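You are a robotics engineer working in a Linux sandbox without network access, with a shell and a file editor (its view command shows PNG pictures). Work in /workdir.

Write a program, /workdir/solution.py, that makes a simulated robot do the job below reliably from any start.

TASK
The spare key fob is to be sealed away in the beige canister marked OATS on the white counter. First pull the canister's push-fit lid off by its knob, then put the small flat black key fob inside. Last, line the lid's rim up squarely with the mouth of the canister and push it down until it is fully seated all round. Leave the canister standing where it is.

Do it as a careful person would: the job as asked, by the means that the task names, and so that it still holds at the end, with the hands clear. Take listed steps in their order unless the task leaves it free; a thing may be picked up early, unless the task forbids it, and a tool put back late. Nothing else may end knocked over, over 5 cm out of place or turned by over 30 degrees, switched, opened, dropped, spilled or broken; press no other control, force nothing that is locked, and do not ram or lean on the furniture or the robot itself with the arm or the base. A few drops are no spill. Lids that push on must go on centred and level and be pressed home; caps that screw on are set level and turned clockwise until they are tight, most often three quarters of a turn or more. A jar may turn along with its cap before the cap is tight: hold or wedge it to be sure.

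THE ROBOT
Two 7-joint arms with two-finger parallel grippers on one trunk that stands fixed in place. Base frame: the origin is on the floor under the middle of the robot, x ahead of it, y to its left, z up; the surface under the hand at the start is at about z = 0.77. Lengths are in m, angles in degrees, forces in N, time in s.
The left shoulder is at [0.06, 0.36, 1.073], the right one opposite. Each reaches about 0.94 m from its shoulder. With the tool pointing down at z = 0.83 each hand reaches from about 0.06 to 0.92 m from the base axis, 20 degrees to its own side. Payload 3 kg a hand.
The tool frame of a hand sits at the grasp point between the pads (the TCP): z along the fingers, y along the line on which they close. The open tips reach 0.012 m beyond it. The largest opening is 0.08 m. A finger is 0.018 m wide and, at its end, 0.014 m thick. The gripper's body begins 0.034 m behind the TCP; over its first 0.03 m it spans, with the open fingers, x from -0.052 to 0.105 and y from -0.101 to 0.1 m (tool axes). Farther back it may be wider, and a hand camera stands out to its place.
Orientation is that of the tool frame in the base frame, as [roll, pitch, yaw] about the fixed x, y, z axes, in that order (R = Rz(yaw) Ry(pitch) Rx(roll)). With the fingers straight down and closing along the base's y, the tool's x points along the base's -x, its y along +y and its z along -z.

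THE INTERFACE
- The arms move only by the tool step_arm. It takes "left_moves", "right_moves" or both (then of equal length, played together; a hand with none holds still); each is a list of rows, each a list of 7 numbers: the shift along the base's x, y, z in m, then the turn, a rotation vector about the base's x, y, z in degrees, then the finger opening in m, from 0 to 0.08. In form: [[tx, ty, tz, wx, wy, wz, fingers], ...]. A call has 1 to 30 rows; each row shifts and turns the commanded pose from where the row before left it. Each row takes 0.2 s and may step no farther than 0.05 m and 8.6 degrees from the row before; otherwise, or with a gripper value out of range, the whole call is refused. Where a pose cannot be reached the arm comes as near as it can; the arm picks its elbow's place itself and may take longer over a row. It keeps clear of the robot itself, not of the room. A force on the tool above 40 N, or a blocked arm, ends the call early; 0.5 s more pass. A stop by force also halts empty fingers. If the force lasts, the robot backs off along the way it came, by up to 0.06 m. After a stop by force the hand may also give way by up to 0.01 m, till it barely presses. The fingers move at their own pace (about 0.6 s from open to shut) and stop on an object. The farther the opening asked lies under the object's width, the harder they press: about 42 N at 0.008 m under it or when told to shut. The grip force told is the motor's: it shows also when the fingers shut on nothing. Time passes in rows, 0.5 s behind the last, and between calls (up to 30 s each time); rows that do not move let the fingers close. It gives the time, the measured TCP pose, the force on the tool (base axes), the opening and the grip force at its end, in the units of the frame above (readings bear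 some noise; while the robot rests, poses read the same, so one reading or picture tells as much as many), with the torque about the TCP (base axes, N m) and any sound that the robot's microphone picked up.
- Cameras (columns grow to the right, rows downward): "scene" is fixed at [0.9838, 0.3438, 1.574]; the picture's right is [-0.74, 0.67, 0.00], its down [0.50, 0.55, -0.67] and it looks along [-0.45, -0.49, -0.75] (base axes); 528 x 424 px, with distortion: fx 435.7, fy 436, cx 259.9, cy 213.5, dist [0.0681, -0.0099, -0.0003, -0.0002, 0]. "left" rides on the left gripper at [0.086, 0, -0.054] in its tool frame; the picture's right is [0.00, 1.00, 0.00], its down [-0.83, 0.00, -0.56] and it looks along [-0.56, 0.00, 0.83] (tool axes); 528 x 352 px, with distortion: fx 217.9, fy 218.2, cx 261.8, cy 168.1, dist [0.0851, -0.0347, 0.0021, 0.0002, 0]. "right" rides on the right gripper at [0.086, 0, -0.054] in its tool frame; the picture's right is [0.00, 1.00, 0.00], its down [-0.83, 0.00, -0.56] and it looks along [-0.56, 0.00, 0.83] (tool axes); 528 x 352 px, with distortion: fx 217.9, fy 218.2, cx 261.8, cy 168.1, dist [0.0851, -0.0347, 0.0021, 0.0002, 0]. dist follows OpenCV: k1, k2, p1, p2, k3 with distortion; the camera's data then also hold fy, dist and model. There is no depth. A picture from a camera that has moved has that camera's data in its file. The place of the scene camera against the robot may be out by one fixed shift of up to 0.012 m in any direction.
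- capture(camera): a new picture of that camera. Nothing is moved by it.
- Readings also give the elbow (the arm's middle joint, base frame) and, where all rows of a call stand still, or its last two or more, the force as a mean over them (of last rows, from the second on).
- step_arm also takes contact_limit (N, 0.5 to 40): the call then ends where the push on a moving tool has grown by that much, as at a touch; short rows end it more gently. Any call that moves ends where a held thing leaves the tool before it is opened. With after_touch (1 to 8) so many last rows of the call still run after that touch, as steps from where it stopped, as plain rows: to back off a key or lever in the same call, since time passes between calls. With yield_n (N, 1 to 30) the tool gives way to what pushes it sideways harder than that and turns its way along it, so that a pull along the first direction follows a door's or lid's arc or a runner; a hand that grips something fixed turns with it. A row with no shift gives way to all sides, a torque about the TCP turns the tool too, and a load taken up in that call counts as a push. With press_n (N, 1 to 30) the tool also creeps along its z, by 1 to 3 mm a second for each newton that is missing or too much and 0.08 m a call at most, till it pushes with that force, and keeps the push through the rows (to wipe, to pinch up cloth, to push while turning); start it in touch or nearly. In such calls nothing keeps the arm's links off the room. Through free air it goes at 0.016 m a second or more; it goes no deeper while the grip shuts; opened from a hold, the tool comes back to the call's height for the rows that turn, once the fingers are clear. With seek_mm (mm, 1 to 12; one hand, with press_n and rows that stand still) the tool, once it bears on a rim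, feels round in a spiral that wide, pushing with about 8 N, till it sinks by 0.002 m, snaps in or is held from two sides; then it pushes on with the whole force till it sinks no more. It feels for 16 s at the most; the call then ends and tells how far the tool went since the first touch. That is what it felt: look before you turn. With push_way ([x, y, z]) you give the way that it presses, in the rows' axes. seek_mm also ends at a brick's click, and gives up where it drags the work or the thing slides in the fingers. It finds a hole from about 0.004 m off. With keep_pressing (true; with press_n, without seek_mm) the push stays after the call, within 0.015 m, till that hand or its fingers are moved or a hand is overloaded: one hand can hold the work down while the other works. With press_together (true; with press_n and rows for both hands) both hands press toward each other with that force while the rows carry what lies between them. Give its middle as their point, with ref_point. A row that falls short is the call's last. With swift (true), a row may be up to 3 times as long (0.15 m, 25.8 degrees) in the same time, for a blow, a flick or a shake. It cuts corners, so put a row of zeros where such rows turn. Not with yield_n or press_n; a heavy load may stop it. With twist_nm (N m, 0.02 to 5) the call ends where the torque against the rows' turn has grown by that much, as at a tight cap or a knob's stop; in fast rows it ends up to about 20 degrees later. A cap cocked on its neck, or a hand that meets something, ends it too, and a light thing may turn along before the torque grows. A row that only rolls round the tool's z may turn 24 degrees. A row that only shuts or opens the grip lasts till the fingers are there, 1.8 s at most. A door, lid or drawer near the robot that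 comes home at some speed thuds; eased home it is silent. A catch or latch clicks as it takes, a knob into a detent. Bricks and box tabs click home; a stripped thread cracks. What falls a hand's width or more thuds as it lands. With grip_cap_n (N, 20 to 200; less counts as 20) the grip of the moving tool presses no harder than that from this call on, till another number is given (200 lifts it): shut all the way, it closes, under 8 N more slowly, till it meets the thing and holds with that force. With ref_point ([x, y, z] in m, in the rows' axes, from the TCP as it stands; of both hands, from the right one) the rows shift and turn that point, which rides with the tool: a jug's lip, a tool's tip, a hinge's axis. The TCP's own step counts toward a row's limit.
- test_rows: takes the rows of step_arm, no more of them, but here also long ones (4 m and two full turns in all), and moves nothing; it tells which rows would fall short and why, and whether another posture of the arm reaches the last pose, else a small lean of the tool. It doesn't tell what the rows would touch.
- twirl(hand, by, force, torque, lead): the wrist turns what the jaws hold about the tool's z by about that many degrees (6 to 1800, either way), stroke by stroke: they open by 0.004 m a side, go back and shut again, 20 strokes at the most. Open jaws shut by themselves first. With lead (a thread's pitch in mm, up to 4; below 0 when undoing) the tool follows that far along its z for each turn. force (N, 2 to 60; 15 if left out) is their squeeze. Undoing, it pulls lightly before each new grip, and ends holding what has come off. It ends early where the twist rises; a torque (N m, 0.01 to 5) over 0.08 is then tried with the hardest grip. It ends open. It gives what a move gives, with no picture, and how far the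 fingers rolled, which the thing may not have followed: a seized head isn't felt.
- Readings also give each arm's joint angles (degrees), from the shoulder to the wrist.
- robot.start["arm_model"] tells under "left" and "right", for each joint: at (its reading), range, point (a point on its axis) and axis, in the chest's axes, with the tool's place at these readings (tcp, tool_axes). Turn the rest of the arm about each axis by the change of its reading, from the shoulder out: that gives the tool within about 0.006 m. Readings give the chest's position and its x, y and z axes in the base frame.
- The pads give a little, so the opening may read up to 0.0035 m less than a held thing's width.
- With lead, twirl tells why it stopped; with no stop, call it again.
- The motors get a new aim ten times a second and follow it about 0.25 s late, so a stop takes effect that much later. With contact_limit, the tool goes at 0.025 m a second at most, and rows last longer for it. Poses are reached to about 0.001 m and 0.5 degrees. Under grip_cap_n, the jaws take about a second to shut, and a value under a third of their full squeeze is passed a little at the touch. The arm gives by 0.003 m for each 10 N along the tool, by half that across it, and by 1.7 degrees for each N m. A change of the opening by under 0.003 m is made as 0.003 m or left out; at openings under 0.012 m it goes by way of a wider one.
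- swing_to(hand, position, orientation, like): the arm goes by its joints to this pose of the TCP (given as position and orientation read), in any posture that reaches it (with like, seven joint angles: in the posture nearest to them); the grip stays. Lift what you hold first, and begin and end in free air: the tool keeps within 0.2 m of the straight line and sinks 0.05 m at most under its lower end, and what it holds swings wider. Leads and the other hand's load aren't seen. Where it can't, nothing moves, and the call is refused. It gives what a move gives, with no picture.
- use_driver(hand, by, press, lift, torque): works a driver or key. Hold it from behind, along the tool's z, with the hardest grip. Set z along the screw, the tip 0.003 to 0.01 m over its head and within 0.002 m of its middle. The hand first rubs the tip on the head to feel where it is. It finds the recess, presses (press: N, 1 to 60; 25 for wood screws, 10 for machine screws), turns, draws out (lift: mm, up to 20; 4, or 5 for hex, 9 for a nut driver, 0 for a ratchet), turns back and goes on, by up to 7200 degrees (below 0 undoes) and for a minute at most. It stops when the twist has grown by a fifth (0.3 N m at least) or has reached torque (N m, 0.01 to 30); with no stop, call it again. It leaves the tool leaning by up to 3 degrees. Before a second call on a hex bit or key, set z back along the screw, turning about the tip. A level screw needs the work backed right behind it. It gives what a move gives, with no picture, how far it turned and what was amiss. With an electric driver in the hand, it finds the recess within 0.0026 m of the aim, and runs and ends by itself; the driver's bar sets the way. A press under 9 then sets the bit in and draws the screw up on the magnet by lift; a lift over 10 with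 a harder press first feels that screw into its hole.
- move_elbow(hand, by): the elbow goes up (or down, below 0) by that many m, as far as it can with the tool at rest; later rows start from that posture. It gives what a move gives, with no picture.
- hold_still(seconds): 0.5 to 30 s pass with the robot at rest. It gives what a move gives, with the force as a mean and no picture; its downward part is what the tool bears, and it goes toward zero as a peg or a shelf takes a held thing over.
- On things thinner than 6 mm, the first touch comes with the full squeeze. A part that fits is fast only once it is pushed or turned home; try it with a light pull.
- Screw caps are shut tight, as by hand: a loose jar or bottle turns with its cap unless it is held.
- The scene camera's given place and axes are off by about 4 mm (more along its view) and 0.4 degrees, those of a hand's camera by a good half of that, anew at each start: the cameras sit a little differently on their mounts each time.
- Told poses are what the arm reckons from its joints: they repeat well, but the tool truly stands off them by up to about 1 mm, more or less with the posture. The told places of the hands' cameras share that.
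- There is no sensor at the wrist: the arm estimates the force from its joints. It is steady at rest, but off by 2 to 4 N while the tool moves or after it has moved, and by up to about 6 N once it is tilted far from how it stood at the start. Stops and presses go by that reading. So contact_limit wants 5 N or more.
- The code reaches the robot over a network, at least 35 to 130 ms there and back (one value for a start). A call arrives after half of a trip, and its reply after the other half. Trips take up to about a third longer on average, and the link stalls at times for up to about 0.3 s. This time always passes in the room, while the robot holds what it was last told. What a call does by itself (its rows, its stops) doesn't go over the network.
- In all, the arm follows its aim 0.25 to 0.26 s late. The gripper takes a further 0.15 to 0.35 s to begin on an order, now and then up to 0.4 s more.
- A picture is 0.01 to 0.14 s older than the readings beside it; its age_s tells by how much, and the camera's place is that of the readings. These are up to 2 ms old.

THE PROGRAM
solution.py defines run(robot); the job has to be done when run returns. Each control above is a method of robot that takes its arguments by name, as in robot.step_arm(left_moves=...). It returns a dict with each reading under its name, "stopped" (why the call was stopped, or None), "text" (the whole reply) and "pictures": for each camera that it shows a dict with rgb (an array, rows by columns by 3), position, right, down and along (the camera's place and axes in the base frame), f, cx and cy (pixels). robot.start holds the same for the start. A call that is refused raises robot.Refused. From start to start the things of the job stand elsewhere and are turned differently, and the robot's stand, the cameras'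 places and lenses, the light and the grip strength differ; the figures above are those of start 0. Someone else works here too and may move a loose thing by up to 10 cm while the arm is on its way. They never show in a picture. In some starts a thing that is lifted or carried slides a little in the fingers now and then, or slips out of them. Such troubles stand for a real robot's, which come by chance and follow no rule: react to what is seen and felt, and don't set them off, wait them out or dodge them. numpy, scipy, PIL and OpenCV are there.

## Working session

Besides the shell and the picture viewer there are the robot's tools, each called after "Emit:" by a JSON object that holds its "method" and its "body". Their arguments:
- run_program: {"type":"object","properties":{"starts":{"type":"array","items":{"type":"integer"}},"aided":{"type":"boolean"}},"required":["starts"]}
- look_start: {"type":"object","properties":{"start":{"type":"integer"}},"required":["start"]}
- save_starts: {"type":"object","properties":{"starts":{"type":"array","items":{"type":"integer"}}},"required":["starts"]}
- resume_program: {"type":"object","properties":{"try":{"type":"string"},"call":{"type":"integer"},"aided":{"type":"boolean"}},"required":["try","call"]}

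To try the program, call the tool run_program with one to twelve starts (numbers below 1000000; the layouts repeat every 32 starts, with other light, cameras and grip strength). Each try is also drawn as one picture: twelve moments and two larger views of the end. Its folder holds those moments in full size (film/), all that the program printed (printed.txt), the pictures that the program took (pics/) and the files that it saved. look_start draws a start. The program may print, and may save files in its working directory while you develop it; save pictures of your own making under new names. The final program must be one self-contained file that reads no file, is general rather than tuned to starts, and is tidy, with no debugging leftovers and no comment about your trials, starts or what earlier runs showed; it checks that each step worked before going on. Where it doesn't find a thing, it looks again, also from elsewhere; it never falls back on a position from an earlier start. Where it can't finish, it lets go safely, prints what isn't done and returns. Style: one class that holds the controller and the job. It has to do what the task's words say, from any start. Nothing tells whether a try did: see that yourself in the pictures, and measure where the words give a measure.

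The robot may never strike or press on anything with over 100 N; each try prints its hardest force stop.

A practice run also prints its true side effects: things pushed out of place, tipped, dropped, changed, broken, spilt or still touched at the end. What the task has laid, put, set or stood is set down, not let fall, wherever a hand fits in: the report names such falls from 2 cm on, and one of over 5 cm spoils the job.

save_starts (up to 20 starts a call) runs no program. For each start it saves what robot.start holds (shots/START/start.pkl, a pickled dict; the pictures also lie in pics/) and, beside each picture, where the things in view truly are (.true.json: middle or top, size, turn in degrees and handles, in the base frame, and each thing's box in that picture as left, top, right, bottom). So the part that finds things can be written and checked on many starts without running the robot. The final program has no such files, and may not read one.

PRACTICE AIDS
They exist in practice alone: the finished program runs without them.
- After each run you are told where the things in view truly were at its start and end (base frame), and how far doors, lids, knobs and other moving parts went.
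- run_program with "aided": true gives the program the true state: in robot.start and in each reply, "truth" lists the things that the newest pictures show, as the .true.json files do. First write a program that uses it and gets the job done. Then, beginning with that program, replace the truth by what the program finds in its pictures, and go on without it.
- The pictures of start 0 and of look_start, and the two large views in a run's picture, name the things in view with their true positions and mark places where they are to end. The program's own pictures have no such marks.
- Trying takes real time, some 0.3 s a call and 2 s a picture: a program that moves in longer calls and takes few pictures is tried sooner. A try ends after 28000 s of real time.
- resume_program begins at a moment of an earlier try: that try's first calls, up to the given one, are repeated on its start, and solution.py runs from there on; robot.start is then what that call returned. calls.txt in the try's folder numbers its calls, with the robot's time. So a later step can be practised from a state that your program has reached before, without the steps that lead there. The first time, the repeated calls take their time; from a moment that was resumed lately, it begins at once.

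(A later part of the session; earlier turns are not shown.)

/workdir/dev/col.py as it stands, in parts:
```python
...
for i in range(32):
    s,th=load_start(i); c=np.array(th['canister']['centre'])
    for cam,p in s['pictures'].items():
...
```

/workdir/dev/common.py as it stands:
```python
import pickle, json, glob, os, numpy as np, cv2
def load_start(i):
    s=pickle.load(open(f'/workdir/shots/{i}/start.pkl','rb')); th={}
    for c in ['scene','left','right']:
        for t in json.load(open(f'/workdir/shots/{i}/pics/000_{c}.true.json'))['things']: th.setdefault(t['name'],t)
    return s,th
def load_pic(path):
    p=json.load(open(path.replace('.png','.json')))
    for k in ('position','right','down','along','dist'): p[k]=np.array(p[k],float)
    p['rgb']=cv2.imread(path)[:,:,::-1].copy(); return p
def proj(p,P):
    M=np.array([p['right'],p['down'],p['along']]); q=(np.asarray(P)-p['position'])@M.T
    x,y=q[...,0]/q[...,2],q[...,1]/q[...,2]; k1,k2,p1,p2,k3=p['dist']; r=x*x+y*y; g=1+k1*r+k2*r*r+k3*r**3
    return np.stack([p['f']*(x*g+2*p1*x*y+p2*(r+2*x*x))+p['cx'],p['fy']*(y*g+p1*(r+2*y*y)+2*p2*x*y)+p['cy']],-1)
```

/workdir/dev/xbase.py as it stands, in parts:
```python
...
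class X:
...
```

View /workdir/dev/t.png

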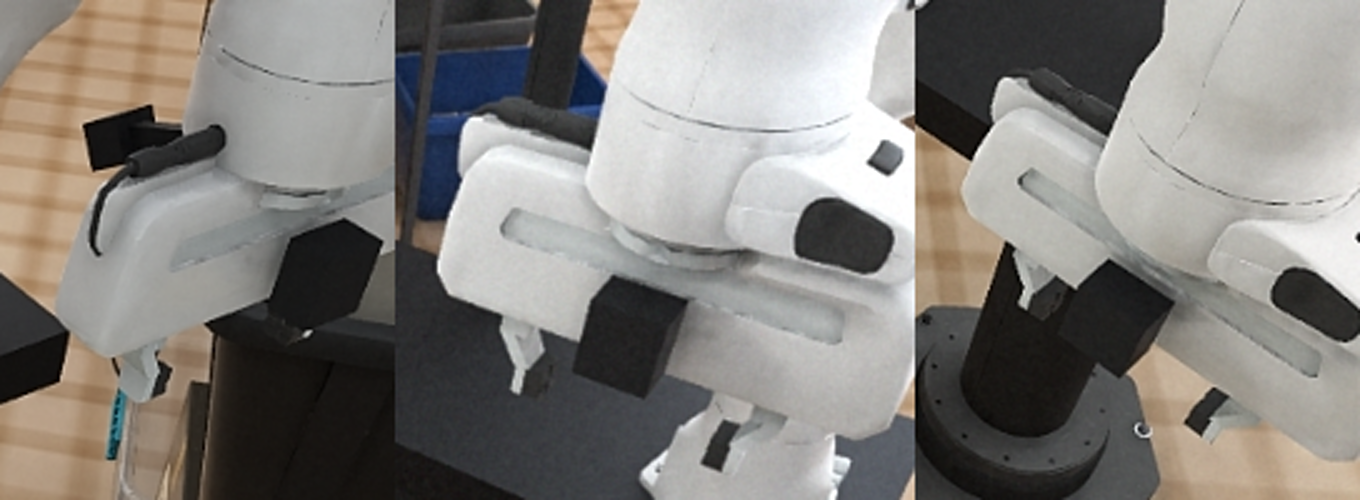

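```bash
cd /workdir/dev; cat > prof.py <<'E'
from common import *
from scipy.spatial.transform import Rotation as Rot
from scipy.ndimage import map_coordinates
import re
def rings(profile,n=96):
    a=np.arange(n)*2*np.pi/n; p=np.array(profile,float)
    return np.stack([np.outer(p[:,0],np.cos(a)),np.outer(p[:,0],np.sin(a)),np.outer(p[:,1],np.ones(n))],-1)
def silh(mesh,eye):
    nx=np.roll(mesh,-1,1)
    nrm=np.cross(nx[1:]-mesh[:-1],mesh[1:]-nx[:-1]); mid=(mesh[1:]+mesh[:-1]+nx[1:]+nx[:-1])/4
    fr=np.einsum('ijk,ijk->ij',nrm,eye-mid)>0
    i,j=np.nonzero(fr[1:]!=fr[:-1]); k,l=np.nonzero(fr!=np.roll(fr,1,1))
    n=mesh.shape[1]
    A=np.r_[(i+1)*n+j,k*n+l]; B=np.r_[(i+1)*n+(j+1)%n,(k+1)*n+l]
    return A,B
def draw(p,meshes,sc=4,box=None):
    im=cv2.resize(p['rgb'][:,:,::-1],None,fx=sc,fy=sc,interpolation=cv2.INTER_CUBIC)
    for m in meshes:
        A,B=silh(m,p['position']); P=m.reshape(-1,3)
        for u in proj(p,(P[A]+P[B])/2): cv2.circle(im,tuple(np.rint((u+.5)*sc-.5).astype(int)),1,(255,0,0),-1)
    if box: im=im[box[1]*sc:box[3]*sc,box[0]*sc:box[2]*sc]
    return im
if __name__=='__main__':
    LID=[(0,0),(.056,0),(.056,.016),(.0535,.0195),(.049,.022),(.03,.0252),(0,.0268)]
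    t=np.linspace(0,np.pi,9); KN=np.c_[.0105*np.sin(t),.0375-.0068*np.cos(t)]
    CAN=[(0,0)]+[(.053,z) for z in np.linspace(0,.135,14)]+[(0,.135)]
    ims=[]
    for r,c in (('007_start8',(.704,-.082)),('007_start6',(.654,-.179))):
        fs=sorted(glob.glob(f'../runs/{r}/pics/*right.png'))
        for f in fs[2:4]:
            p=load_pic(f); o=np.array([*c,.891])
            ims.append(draw(p,[rings(LID)+o,rings(KN,32)+o,rings(CAN)+[*c,.77]],3,(130,40,400,320)))
    cv2.imwrite('t.png',np.vstack([np.hstack(ims[:2])]))
E
python3 prof.py; ls ../runs/007_start8/pics/*right.png
```

```text
../runs/007_start8/pics/000_right.png
../runs/007_start8/pics/003_right.png
../runs/007_start8/pics/006_right.png
../runs/007_start8/pics/010_right.png
../runs/007_start8/pics/015_right.png
../runs/007_start8/pics/020_right.png
../runs/007_start8/pics/026_right.png
../runs/007_start8/pics/036_right.png
```

View /workdir/dev/t.png

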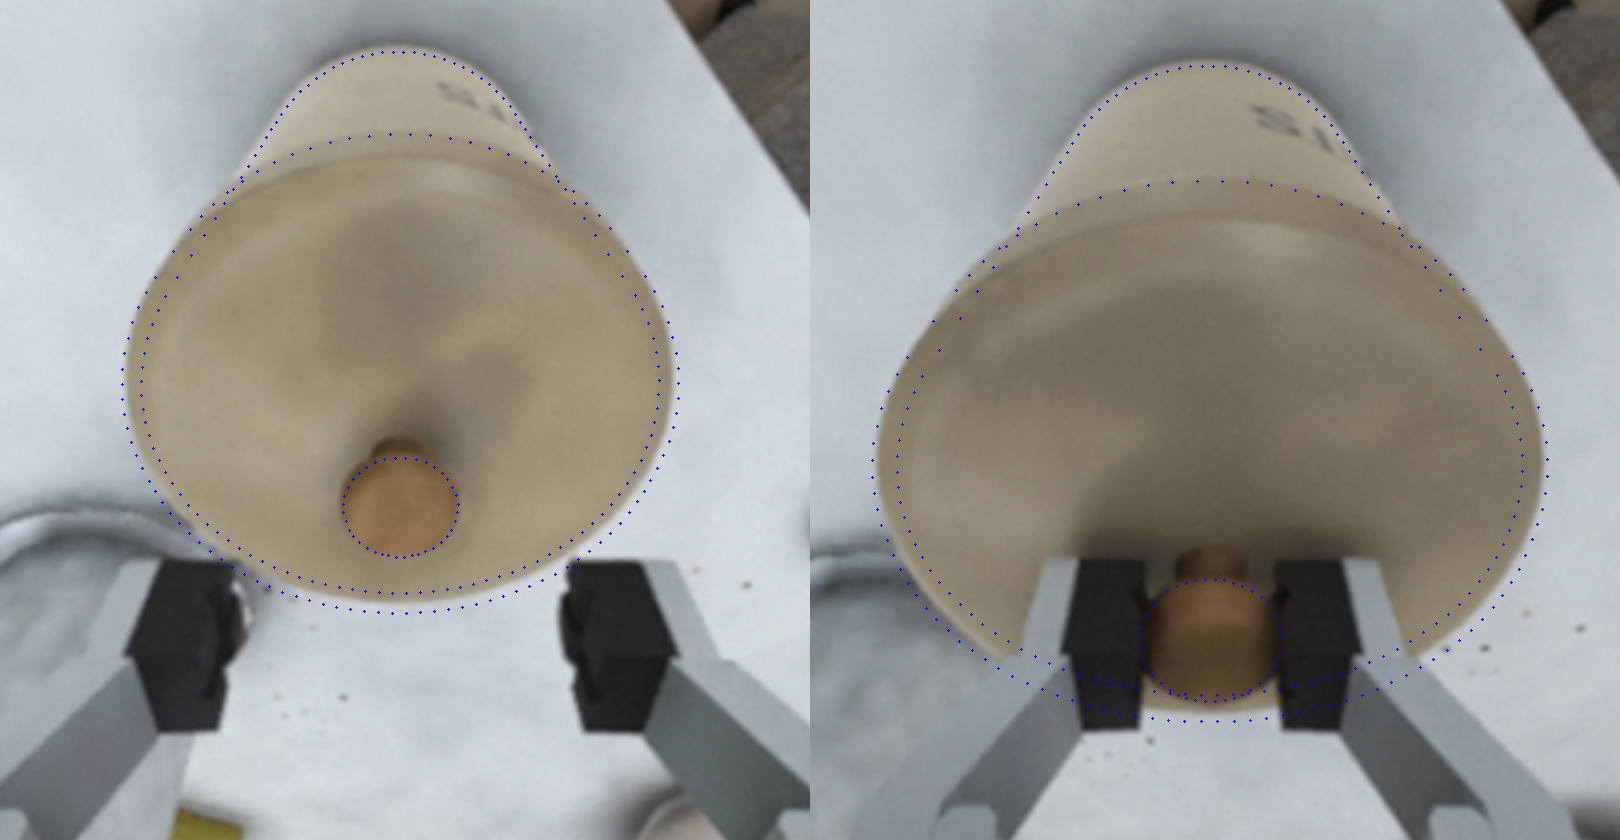

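```bash
cd /workdir/dev; cat > bundle.py <<'E'
from prof import *
from scipy.optimize import least_squares
CAM_T=np.array([.086,0,-.054]); 
al=np.array([-.5624,0,.8269]); CAM_M=np.array([[0,1,0],[-al[2],0,al[0]],al])
def tool(p):
    M=np.array([p['right'],p['down'],p['along']]); R=M.T@CAM_M; return p['position']-R@CAM_T,R
def adj(p,c):
    M=np.array([p['right'],p['down'],p['along']]); t,R=tool(p)
    M2=Rot.from_rotvec(c[3:]).as_matrix()@M
    return dict(p,position=p['position']+R@c[:3],right=M2[0],down=M2[1],along=M2[2])
def fingers(p,w):
    t,R=tool(p); m=np.zeros(p['rgb'].shape[:2],np.uint8)
    for s in(-1,1):
        secs=[(.012,-.001,.0155),(-.008,-.001,.0165),(-.03,.012,.03),(-.045,.012,.03)]
        for a,b in zip(secs,secs[1:]):
            P=np.array([(x,s*(w/2+y),q[0]) for q in(a,b) for y in q[1:] for x in(-.0105,.0105)])
            cv2.fillConvexPoly(m,cv2.convexHull(np.rint(proj(p,P@R.T+t)).astype(np.int32)),1)
    return cv2.dilate(m,np.ones((7,7),np.uint8))
def feat(p):
    im=cv2.GaussianBlur(p['rgb'].astype(np.float32),(0,0),.6); 
    return np.dstack([im.mean(2)*.5,(im[...,0]-im[...,2])])
def edges(F,uv,n,L):
    s=np.arange(-L-1,L+1.01,.25); tg=n[:,::-1]*[1,-1]
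    pr=0
    for k in(-1.5,0,1.5):
        q=uv[:,None]+s[None,:,None]*n[:,None]+k*tg[:,None]
        pr=pr+cv2.remap(F,q[...,0].astype(np.float32),q[...,1].astype(np.float32),cv2.INTER_CUBIC,borderMode=cv2.BORDER_REPLICATE)/3
    g=np.linalg.norm(pr[:,8:]-pr[:,:-8],axis=2); s=s[4:-4]
    j=np.clip(g.argmax(1),1,len(s)-2); r=np.arange(len(j)); a,b,c=g[r,j-1],g[r,j],g[r,j+1]
    return s[j]+.25*np.clip((a-c)/(2*(a-2*b+c)-1e-9),-1,1),b
runs=[(s,sorted(glob.glob(f'../runs/007_start{s}/pics/*right.png'))[1:7]) for s in (4,6,7,8,13,15,17,18)]
D=[]
for s,fs in runs:
    ps=[load_pic(f) for f in fs]; c=load_start(s)[1]['canister']['centre'][:2]
    for k,p in enumerate(ps): p['F']=feat(p); p['fing']=fingers(p,.05 if k<2 else .0196)
    D.append((ps,np.array(c)))
names='R h1 r2 h2 r3 h3 kr kz kh cR mR'.split()
g0=np.array([.056,.016,.0535,.0195,.049,.022,.0105,.0375,.0068,.053,.052])
def meshes(g,x,ps,k):
    R,h1,r2,h2,r3,h3,kr,kz,kh,cR,mR=g; t=np.linspace(0,np.pi,9)
    lid=rings([(0,0),(R,0),(R,h1),(r2,h2),(r3,h3),(.03,.0252),(0,.0268)]); kn=rings(np.c_[kr*np.sin(t),kz-kh*np.cos(t)],32)
    c=np.array([x[0],x[1],.77]); can=rings([(0,0)]+[(cR,z) for z in np.linspace(0,.135,14)]+[(0,.135)])+c
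    if k<3: return [lid+c+[0,0,.121],kn+c+[0,0,.121],can]
    t0,R0=tool(ps[2]); t1,R1=tool(ps[k]); T=lambda m:((m+c+[0,0,.121]-t0)@R0+x[8:11])@R1.T+t1
    out=[T(lid),T(kn)]
    if k!=4: out+=[can,rings([(0,-1e-6),(mR,0),(0,1e-6)])+c+[0,0,.135]]
    return out
g=g0.copy(); X=np.array([[*c,0,0,0,0,0,0,0,0,0] for _,c in D])
for it,L in enumerate((7,4,2.5,2,2,2)):
    obs=[]
    for r,(ps,c) in enumerate(D):
        for k,p in enumerate(ps):
            q=adj(p,X[r,2:8]); ms=meshes(g,X[r],ps,k)
            hull=lambda m:cv2.dilate(cv2.fillConvexPoly(np.zeros_like(p['fing']),cv2.convexHull(np.rint(proj(q,m.reshape(-1,3))).astype(np.int32)),1),np.ones((7,7),np.uint8))
            lm=hull(ms[0]); cm=hull(ms[2]) if len(ms)>2 else 0*lm
            for mi,m in enumerate(ms):
                A,B=silh(m,q['position']); P=m.reshape(-1,3); a,b=proj(q,P[A]),proj(q,P[B]); uv=(a+b)/2; d=b-a; ln=np.linalg.norm(d,axis=1)
                n=d[:,::-1]*[1,-1]/(ln[:,None]+1e-9); u=np.rint(uv).astype(int)
                ok=(ln>.3)&(u[:,0]>5)&(u[:,0]<522)&(u[:,1]>5)&(u[:,1]<330); u[~ok]=0
                bad=p['fing'].copy()
                if mi>=2: bad|=lm
                if mi==0 and k<3: bad|=cm
                if mi==0: bad|=hull(ms[1])
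                if mi==2 and len(ms)>3: bad|=hull(ms[3])
                ok&=bad[u[:,1],u[:,0]]==0
                if not ok.any(): continue
                off,st=edges(p['F'],uv[ok],n[ok],L); gd=(st>8)&(abs(off)<L-.3)
                obs.append((r,k,mi,A[ok][gd],B[ok][gd],(uv[ok]+off[:,None]*n[ok])[gd],n[ok][gd]))
    def res_run(g,x,r):
        out=[];cache={}
        for (rr,k,mi,A,B,t,n) in obs:
            if rr!=r: continue
            if k not in cache: cache[k]=(adj(D[r][0][k],x[2:8]),meshes(g,x,D[r][0],k))
            q,ms=cache[k]; P=ms[mi].reshape(-1,3); out.append(((proj(q,(P[A]+P[B])/2)-t)*n).sum(1))
        return np.concatenate(out)
    nx=X.shape[1]; N=len(g)+X.size; H=np.zeros((N,N)); b=np.zeros(N)
    sx=np.array([.0004,.0004,.002,.002,.002,.004,.004,.004,.0003,.0003,.0003]); rms=[]
    for r in range(len(D)):
        e=res_run(g,X[r],r); J=np.zeros((len(e),N))
        for i in range(len(g)): d=np.zeros(len(g)); d[i]=1e-5; J[:,i]=(res_run(g+d,X[r],r)-e)/1e-5
        for i in range(nx): d=np.zeros(nx); d[i]=1e-5; J[:,len(g)+r*nx+i]=(res_run(g,X[r]+d,r)-e)/1e-5
        w=1/(1+(e/(L/4))**2)/1.0**2; H+=J.T@(J*w[:,None]); b+=J.T@(w*e); rms.append(np.median(abs(e)))
        ix=len(g)+r*nx+np.arange(nx); H[ix,ix]+=1/sx**2; b[ix]+=(X[r]-np.r_[D[r][1],np.zeros(nx-2)])/sx**2
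    ix=np.arange(len(g)); H[ix,ix]+=1/.001**2; b[ix]+=(g-g0)/.001**2
    dx=-np.linalg.solve(H,b); g+=dx[:len(g)]; X+=dx[len(g):].reshape(X.shape)
    print(it,np.round(rms,2))
print(dict(zip(names,np.round(g*1000,2))))
np.set_printoptions(precision=2,suppress=True,linewidth=160)
for r in range(len(D)): print(runs[r][0],(X[r,:2]-D[r][1])*1000,X[r,2:5]*1000,np.degrees(X[r,5:8]),X[r,8:]*1000)
r=1;ims=[draw(adj(D[r][0][k],X[r,2:8]),meshes(g,X[r],D[r][0],k),3,(130,30,400,320)) for k in (3,4)]
cv2.imwrite('t.png',np.hstack(ims))
E
time python3 bundle.py
```

```text
0 [2.44 3.62 2.17 1.65 2.98 1.9  1.25 2.37]
1 [0.74 0.46 0.37 0.4  0.52 0.35 0.41 0.44]
2 [0.44 0.25 0.31 0.29 0.33 0.24 0.34 0.27]
3 [0.33 0.23 0.29 0.27 0.31 0.22 0.3  0.23]
4 [0.29 0.23 0.29 0.25 0.29 0.22 0.29 0.23]
5 [0.26 0.22 0.28 0.26 0.26 0.23 0.28 0.22]
{'R': np.float64(54.91), 'h1': np.float64(15.83), 'r2': np.float64(52.65), 'h2': np.float64(18.49), 'r3': np.float64(48.62), 'h3': np.float64(21.29), 'kr': np.float64(10.77), 'kz': np.float64(39.01), 'kh': np.float64(6.95), 'cR': np.float64(53.17), 'mR': np.float64(52.37)}
4 [-0.05  0.04] [-1.34 -0.98 -2.76] [ 0.05 -0.04 -0.05] [ 0.12 -0.11 -0.  ]
6 [-0.17  0.  ] [-4.16 -0.14  0.53] [ 0.01  0.   -0.  ] [ 0.04 -0.04 -0.03]
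7 [-0.07  0.04] [-1.79 -1.15 -0.01] [-0.23  0.22  0.15] [ 0.27 -0.14 -0.08]
8 [-0.09 -0.01] [-2.26  0.14 -0.29] [-0.23  0.02  0.02] [ 0.05  0.08 -0.07]
13 [0.1  0.01] [ 2.63 -0.35 -1.03] [-0.12 -0.04 -0.04] [ 0.23  0.01 -0.07]
15 [ 0.03 -0.06] [ 0.75  1.41 -0.61] [-0.09 -0.2  -0.1 ] [ 0.2  -0.05 -0.11]
17 [0.01 0.05] [ 0.17 -1.34  0.75] [-0.05  0.02 -0.01] [ 0.28 -0.06  0.14]
18 [0.08 0.02] [ 1.92 -0.5  -0.37] [ 0.11 -0.05 -0.05] [0.19 0.05 0.03]
real	0m3.542s
user	0m5.542s
sys	0m0.202s
```

View /workdir/dev/t.png

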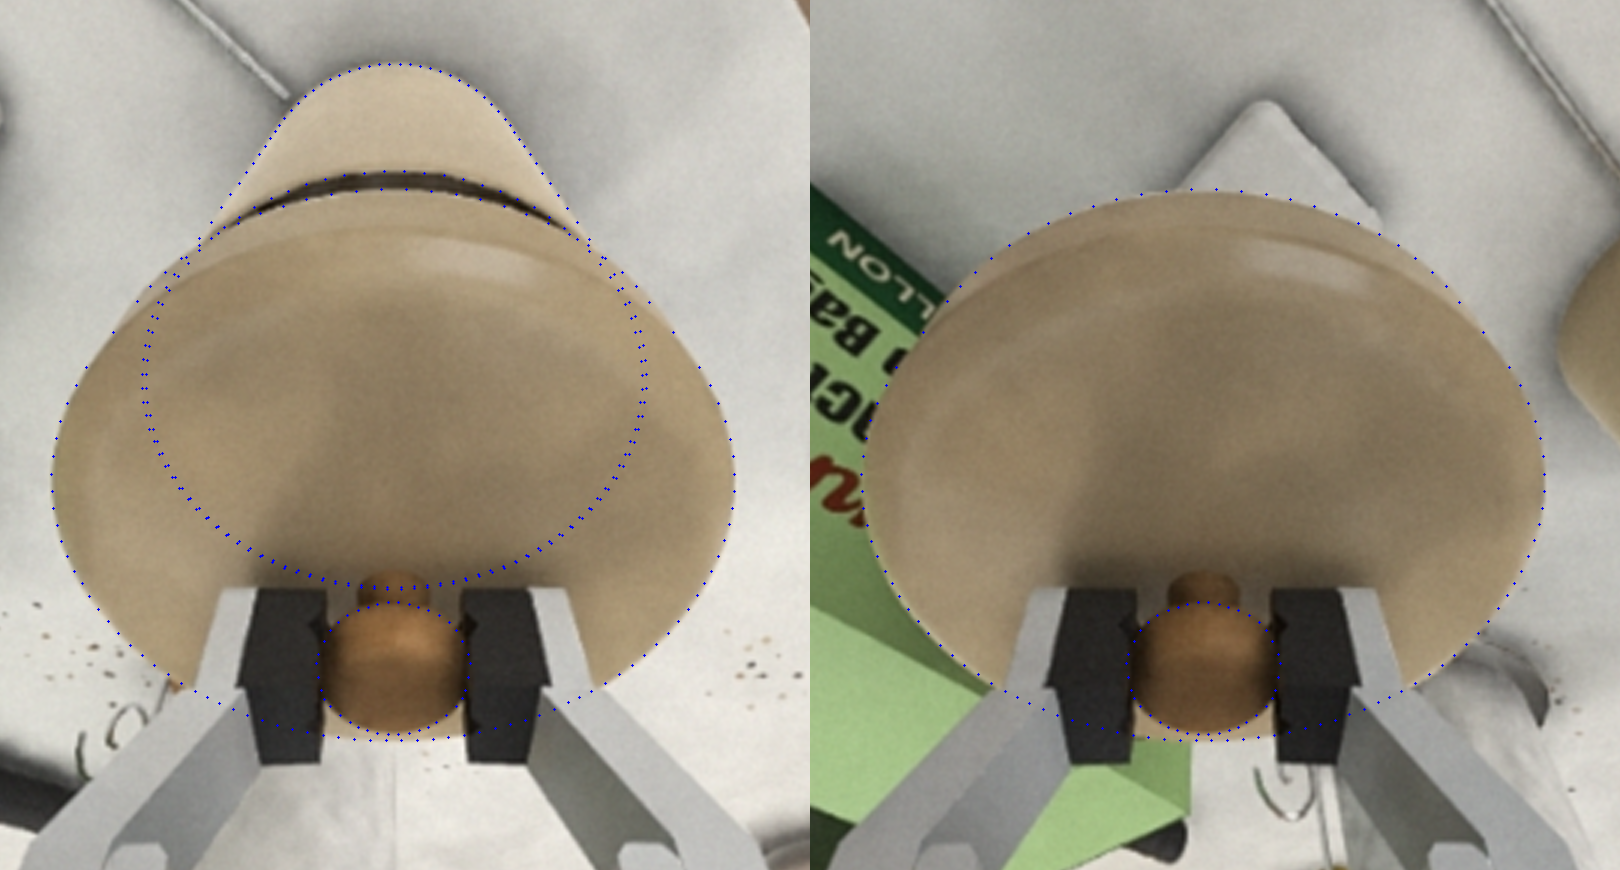

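```bash
cd /workdir/dev; python3 - <<'E'
from common import *
out=[]
for i,c in ((11,'left'),(13,'left'),(9,'right')):
    im=cv2.imread(f'../shots/{i}/pics/000_{c}.png')[215:315,125:205]
    out.append(cv2.resize(im,None,fx=5,fy=5,interpolation=cv2.INTER_CUBIC))
cv2.imwrite('t.png',np.hstack(out))
E
```

```text
(no output)
```

View /workdir/dev/t.png

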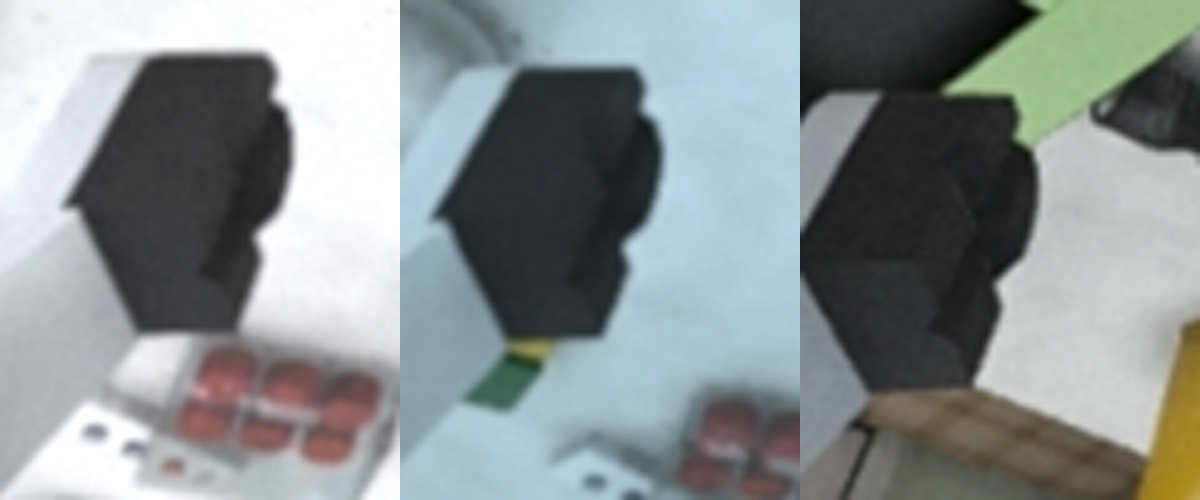

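```bash
cd /workdir/dev; cat > pad.py <<'E'
from common import *
from scipy.optimize import least_squares
al=np.array([-.5624,0,.8269]); CAM_M=np.array([[0,1,0],[-al[2],0,al[0]],al]); CAM_T=np.array([.086,0,-.054])
def wire(g):
    yo,zt,zb,xh,yo2,yo3=g; out=[]
    for s in(-1,1):
        P=np.array([(xh,.002,zt),(xh,yo,zt),(xh,yo2,zb),(-xh,yo3,zb),(-xh,.002,zb)]); P[:,1]=s*(P[:,1]+.04)
        t=np.linspace(.15,.85,7)[:,None]
        for a,b in zip(P,P[1:]): q=a+t*(b-a); out.append(np.stack([q[:-1],q[1:]],1))
    return np.concatenate(out)
ps=[]
for i in range(32):
    s,_=load_start(i)
    for c in('left','right'):
        p=dict(s['pictures'][c],position=CAM_T,right=CAM_M[0],down=CAM_M[1],along=CAM_M[2]); p['F']=cv2.GaussianBlur(p['rgb'].astype(np.float32).mean(2),(0,0),.6); ps.append(p)
g=np.array([.009,.012,-.0085,.009,.009,.009]); X=np.zeros((64,3))
for L in(14,10,6,3,2,2):
    obs=[]
    for p,x in zip(ps,X):
        w=wire(g)-x; uv=proj(p,w); m=uv.mean(1); d=uv[:,1]-uv[:,0]; n=d[:,::-1]*[1,-1]/np.linalg.norm(d,axis=1)[:,None]
        cen=np.repeat(m.reshape(2,-1,2).mean(1),len(m)//2,0); n*=np.sign(((m-cen)*n).sum(1))[:,None]
        s=np.arange(-L-1,L+1.01,.25); q=(m[:,None]+s[None,:,None]*n[:,None]).astype(np.float32)
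        pr=cv2.remap(p['F'],q[...,0],q[...,1],cv2.INTER_CUBIC); gr=(pr[:,8:]-pr[:,:-8])*(pr[:,:-8]<110); j=gr.argmax(1)
        obs.append((m+s[4:-4][j][:,None]*n,n,gr.max(1)>15))
    def res(v):
        g=v[:6]; X=v[6:].reshape(-1,3); w=wire(g).mean(1)
        return np.concatenate([((proj(p,w-x)-t)*n).sum(1)*ok for p,x,(t,n,ok) in zip(ps,X,obs)]+[X.ravel()/.002*.5,X.mean(0)/.0001,(g[3:4]-.009)/.0003])
    r=least_squares(res,np.r_[g,X.ravel()],loss='cauchy',f_scale=L/4,x_scale=.001,max_nfev=8); g=r.x[:6]; X=r.x[6:].reshape(-1,3)
    print(L,np.round(g*1000,2),np.median(abs(r.fun)))
print(X.std(0)*1000,abs(X).max(0)*1000)
for s in (4,6,7,8,13,15,17,18): print(s,np.round(X[2*s+1]*1000,2))
E
python3 pad.py
cat > bare.py <<'E'
from common import *
import sys
GX,GY=np.meshgrid(np.arange(.25,1.15,.005),np.arange(-.7,.6,.005),indexing='ij')
def proj2(p,P):
    M=np.array([p['right'],p['down'],p['along']]); q=(P-p['position'])@M.T
    ok=(q[...,2]>.02)&(np.hypot(q[...,0],q[...,1])<1.6*q[...,2]); uv=proj(p,P); uv[~ok]=-1e4; return uv.astype(np.float32)
def samp(p,im,z):
    uv=proj2(p,np.dstack([GX,GY,GX*0+z])); return cv2.remap(im,uv[...,0],uv[...,1],cv2.INTER_LINEAR,borderValue=np.nan if im.dtype==np.float32 else 0)
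def prep(p):
    lg=np.log(cv2.GaussianBlur(p['rgb'].astype(np.float32),(0,0),1.0)+4)
    t=np.dstack([lg.mean(2),lg[...,0]-lg[...,1],lg[...,0]-lg[...,2]])
    s=samp(p,t[...,0].copy(),.77); top=np.dstack([samp(p,t[...,k].copy(),.77) for k in range(3)])[(GX>.45)&(GX<1)&(abs(GY)<.45)]
    top=top[np.isfinite(top).all(1)]; top=top[(abs(top[:,1])<.2)&(abs(top[:,2])<.35)]
    top=top[top[:,0]>np.percentile(top[:,0],85)-.15]; W=np.median(top,0)
    return t-W
def bare(p,t,c):
    l=cv2.GaussianBlur(t[...,0],(0,0),1.0); g=np.hypot(cv2.Sobel(l,-1,1,0),cv2.Sobel(l,-1,0,1))/8
    m=((abs(t[...,1])<.05)&(abs(t[...,2])<.08)&(t[...,0]>-.3)&(g<.009)).astype(np.uint8)
    m=cv2.morphologyEx(m,cv2.MORPH_OPEN,np.ones((5,5),np.uint8))
    n,lab=cv2.connectedComponents(m,connectivity=4)
    a=np.linspace(0,6.28,60); seed=np.concatenate([np.c_[c[0]+r*np.cos(a),c[1]+r*np.sin(a),a*0+.77] for r in(.08,.1)])
    uv=np.rint(proj2(p,seed)).astype(int); uv=uv[(uv[:,0]>=0)&(uv[:,0]<528)&(uv[:,1]>=0)&(uv[:,1]<m.shape[0])]
    cnt=np.bincount(lab[uv[:,1],uv[:,0]],minlength=n); cnt[0]=0
    return (cnt>=6)[lab].astype(np.uint8)
if __name__=='__main__':
  rows=[]
  for i in map(int,sys.argv[1:]):
    s,th=load_start(i); c=th['canister']['centre']; ims=[]; Hh=np.full(GX.shape,.4)
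    for cam,p in s['pictures'].items():
        t=prep(p); b=bare(p,t,c); im=p['rgb'][:,:,::-1].copy(); im[b>0]=im[b>0]*[1,.8,.3]
        ims.append(cv2.resize(im,(330,240)))
        for z in np.arange(0,.4,.02): Hh=np.where(samp(p,b,.77+z)>0,np.minimum(Hh,z),Hh)
    ims.append(cv2.resize(cv2.applyColorMap((Hh/.4*255).astype(np.uint8),cv2.COLORMAP_VIRIDIS),(346,240)))
    rows.append(np.hstack(ims))
  cv2.imwrite('t.png',np.vstack(rows))
E
python3 bare.py 0 3 11 19 24
```

```text
14 [ 8.84 10.24 -4.    9.62  8.93  9.02] 0.34450285541639486
10 [ 8.88 10.31 -3.62  9.62  8.93  8.87] 0.2125006647840646
6 [ 8.88 10.35 -3.56  9.63  8.95  8.9 ] 0.21952574166594568
3 [ 8.94 10.33 -3.56  9.64  9.02  8.96] 0.2215996479535205
2 [ 8.92 10.32 -3.55  9.65  9.02  8.97] 0.22463342252541874
2 [ 8.94 10.33 -3.56  9.64  9.01  8.96] 0.22859990906354966
[1.99769624 1.59904343 2.50299734] [5.11679294 4.1379782  6.99580306]
4 [-0.29 -0.53 -2.42]
6 [-4.37  0.43  1.34]
7 [-1.6  -1.06  0.72]
8 [-2.82 -0.55  0.12]
13 [ 3.07  0.43 -0.5 ]
15 [ 0.98  1.48 -0.32]
17 [ 0.59 -1.75  1.37]
18 [ 2.37 -0.4   0.76]
```

View /workdir/dev/t.png

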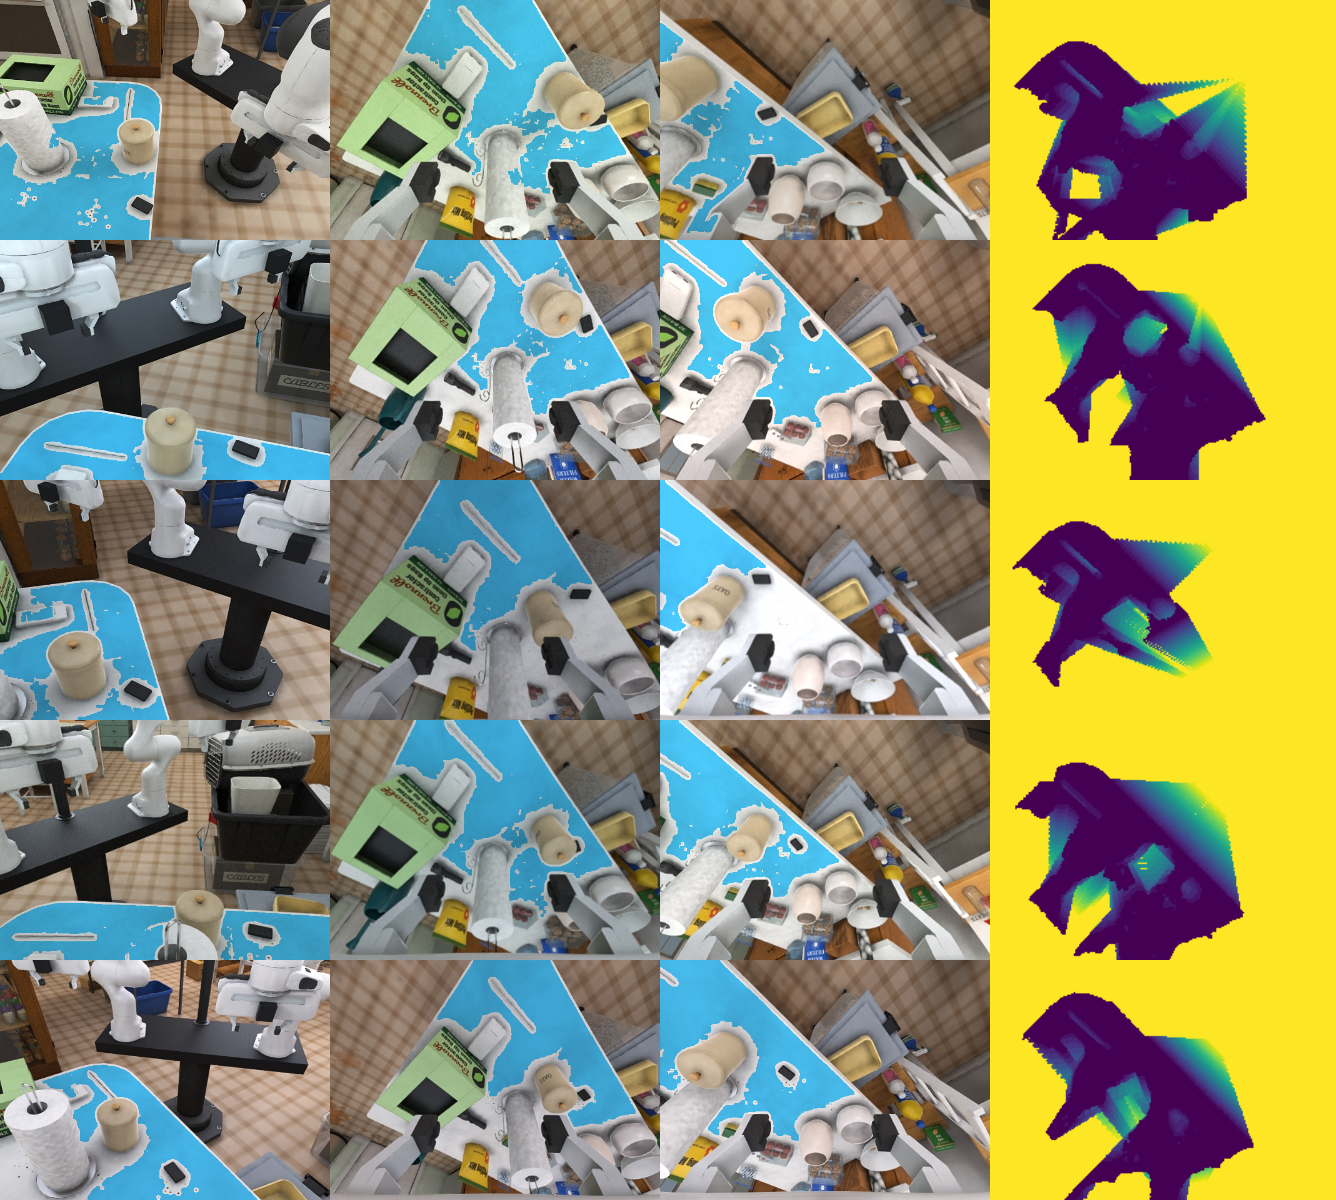

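```bash
cd /workdir/dev; cat > reach.py <<'E'
from common import *
from scipy.spatial.transform import Rotation as Rot
SH={'left':np.array([.06,.36,1.073]),'right':np.array([.06,-.36,1.073])}
unit=lambda v:v/np.linalg.norm(v,axis=-1,keepdims=True)
def ori(yaw,lean,az):
    yaw,lean,az=np.radians(np.broadcast_arrays(yaw,lean,az))
    L=Rot.from_rotvec(np.c_[np.sin(az).ravel(),-np.cos(az).ravel(),0*az.ravel()]*lean.reshape(-1,1))
    return (L*Rot.from_euler('z',yaw.ravel())).as_matrix()@np.diag([-1,1,-1.])
def arm(h,p,R,swivel=0):
    S=SH[h]; z=R[...,2]; P7=p-.207*z; a5=unit(P7-S)
    for _ in range(12):
        u=unit(a5-(a5*z).sum(-1,keepdims=True)*z); W=P7-.088*u; d=np.linalg.norm(W-S,axis=-1,keepdims=True); e=(W-S)/d
        up=unit(np.array([0,0,1.])-e[...,2:]*e); up=up*np.cos(np.radians(swivel))+np.cross(e,up)*np.sin(np.radians(swivel))
        b=np.arccos(np.clip((d*d+.3928**2-.3266**2)/(2*d*.3928),-1,1))+np.radians(12.1)
        a5=unit(a5+e*np.cos(b)-up*np.sin(b))
    q7=np.degrees(np.arctan2((np.cross(-R[...,0],u)*z).sum(-1),(-R[...,0]*u).sum(-1)))
    if h=='right': q7=-q7
    q7=(q7+225)%360-225
    return d[...,0],q7,np.degrees(np.arccos((a5*z).sum(-1)))
if __name__=='__main__':
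  s,_=load_start(0)
  for h in SH: print(arm(h,np.array(s[h+'_position']),ori(0,0,0)),s[h+'_joint angles'])
  print(arm('right',np.array([.684,-.1168,1.0794]),ori(0,0,0)),'14.4, 21.8, 8.3, 87.8, -3.4, 70.9, 23.4')
  for i in range(32):
    s,th=load_start(i); f=np.array(th['key fob']['centre']); fy=th['key fob']['yaw']; out=[]
    az=np.degrees(np.arctan2(f[1]-.36,f[0]-.06))
    for k in range(4):
      for mis in (0,10,-10,20,-20,30,-30):
        yaw=fy+90*k+mis; t=np.arange(-46,19,2.); t=t[np.argsort(abs(t))]
        R=ori(yaw,t,yaw); p=np.c_[t*0+f[0],t*0+f[1],.772+.012*np.cos(np.radians(t))+.009*abs(np.sin(np.radians(t)))]
        d,q7,q6=arm('left',p,R); ok=(d<.712)&(q7>-203)&(q7<113)
        if ok.any():
            j=ok.argmax(); out.append('%s rel%4d mis%3d t%3d q7%4d q6%3d'%('WL'[k%2],(yaw-az+225)%360-225,mis,t[j],q7[j],q6[j])); break
    if np.hypot(f[0]-.06,f[1]-.36)>.79: print(i,'%.3f'%np.hypot(f[0]-.06,f[1]-.36),' | '.join(out))
E
python3 reach.py
```

```text
(array([0.54808723]), array([10.21246149]), array([69.9673112])) [6.4, 2.1, 3.9, 107.9, -0.1, 69.9, 10.4]
(array([0.51552091]), array([1.53444219]), array([74.07211627])) [2.8, -9.7, -1.2, 115.7, -0.2, 74.0, 1.7]
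(array([0.61962523]), array([21.29303082]), array([70.49902163])) 14.4, 21.8, 8.3, 87.8, -3.4, 70.9, 23.4
0 0.807 W rel 130 mis  0 t-20 q7 112 q6 43 | L rel-139 mis  0 t -6 q7-136 q6 57 | W rel -49 mis  0 t  6 q7 -53 q6 59 | L rel  40 mis  0 t  6 q7  43 q6 57
7 0.815 W rel-175 mis  0 t -6 q7-175 q6 56 | L rel -65 mis 20 t 18 q7 -78 q6 56 | W rel   4 mis  0 t  6 q7   4 q6 56 | L rel 114 mis 20 t-18 q7 101 q6 56
8 0.825 W rel -55 mis  0 t 18 q7 -68 q6 54 | L rel  34 mis  0 t 12 q7  40 q6 51 | W rel 124 mis  0 t-18 q7 111 q6 54 | L rel-145 mis  0 t-12 q7-139 q6 51
12 0.818 W rel  61 mis-10 t 16 q7  72 q6 56 | L rel-198 mis  0 t -8 q7-200 q6 53 | W rel-118 mis-10 t-16 q7-107 q6 56 | L rel -18 mis  0 t  8 q7 -20 q6 53
13 0.817 W rel-174 mis  0 t -8 q7-173 q6 52 | L rel -64 mis 20 t 18 q7 -77 q6 57 | W rel   5 mis  0 t  8 q7   6 q6 52 | L rel 115 mis 20 t-18 q7 102 q6 57
14 0.848 W rel-208 mis  0 t-38 q7 111 q6 23 | L rel-128 mis-10 t-36 q7 -98 q6 45 | W rel  -8 mis 20 t 18 q7 -11 q6 42
15 0.807 W rel-216 mis  0 t-30 q7 109 q6 28 | L rel-126 mis  0 t -6 q7-122 q6 59 | W rel -36 mis  0 t  6 q7 -39 q6 56 | L rel  53 mis  0 t  6 q7  57 q6 59
16 0.850 W rel 129 mis 20 t-36 q7  99 q6 44 | L rel-160 mis  0 t-20 q7-152 q6 41 | L rel   0 mis-20 t 18 q7   0 q6 42
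18 0.851 L rel-203 mis  0 t-42 q7 108 q6 17 | W rel-133 mis-20 t-32 q7-107 q6 43
19 0.875 W rel-146 mis-20 t-46 q7-100 q6 29 | L rel-206 mis 10 t-44 q7 111 q6 22
20 0.862 L rel-170 mis  0 t-24 q7-166 q6 35
21 0.874 W rel-145 mis  0 t-44 q7-103 q6 31 | L rel-215 mis 20 t-44 q7 103 q6 31
24 0.859 L rel-201 mis  0 t-44 q7 108 q6 15 | W rel-131 mis-20 t-46 q7 -88 q6 43
27 0.874 L rel-207 mis 20 t-44 q7 109 q6 23 | W rel-147 mis-10 t-42 q7-109 q6 30
30 0.803 W rel-175 mis  0 t -4 q7-175 q6 56 | L rel -75 mis 10 t 10 q7 -82 q6 61 | W rel   4 mis  0 t  4 q7   4 q6 56 | L rel 104 mis 10 t-10 q7  97 q6 61
```

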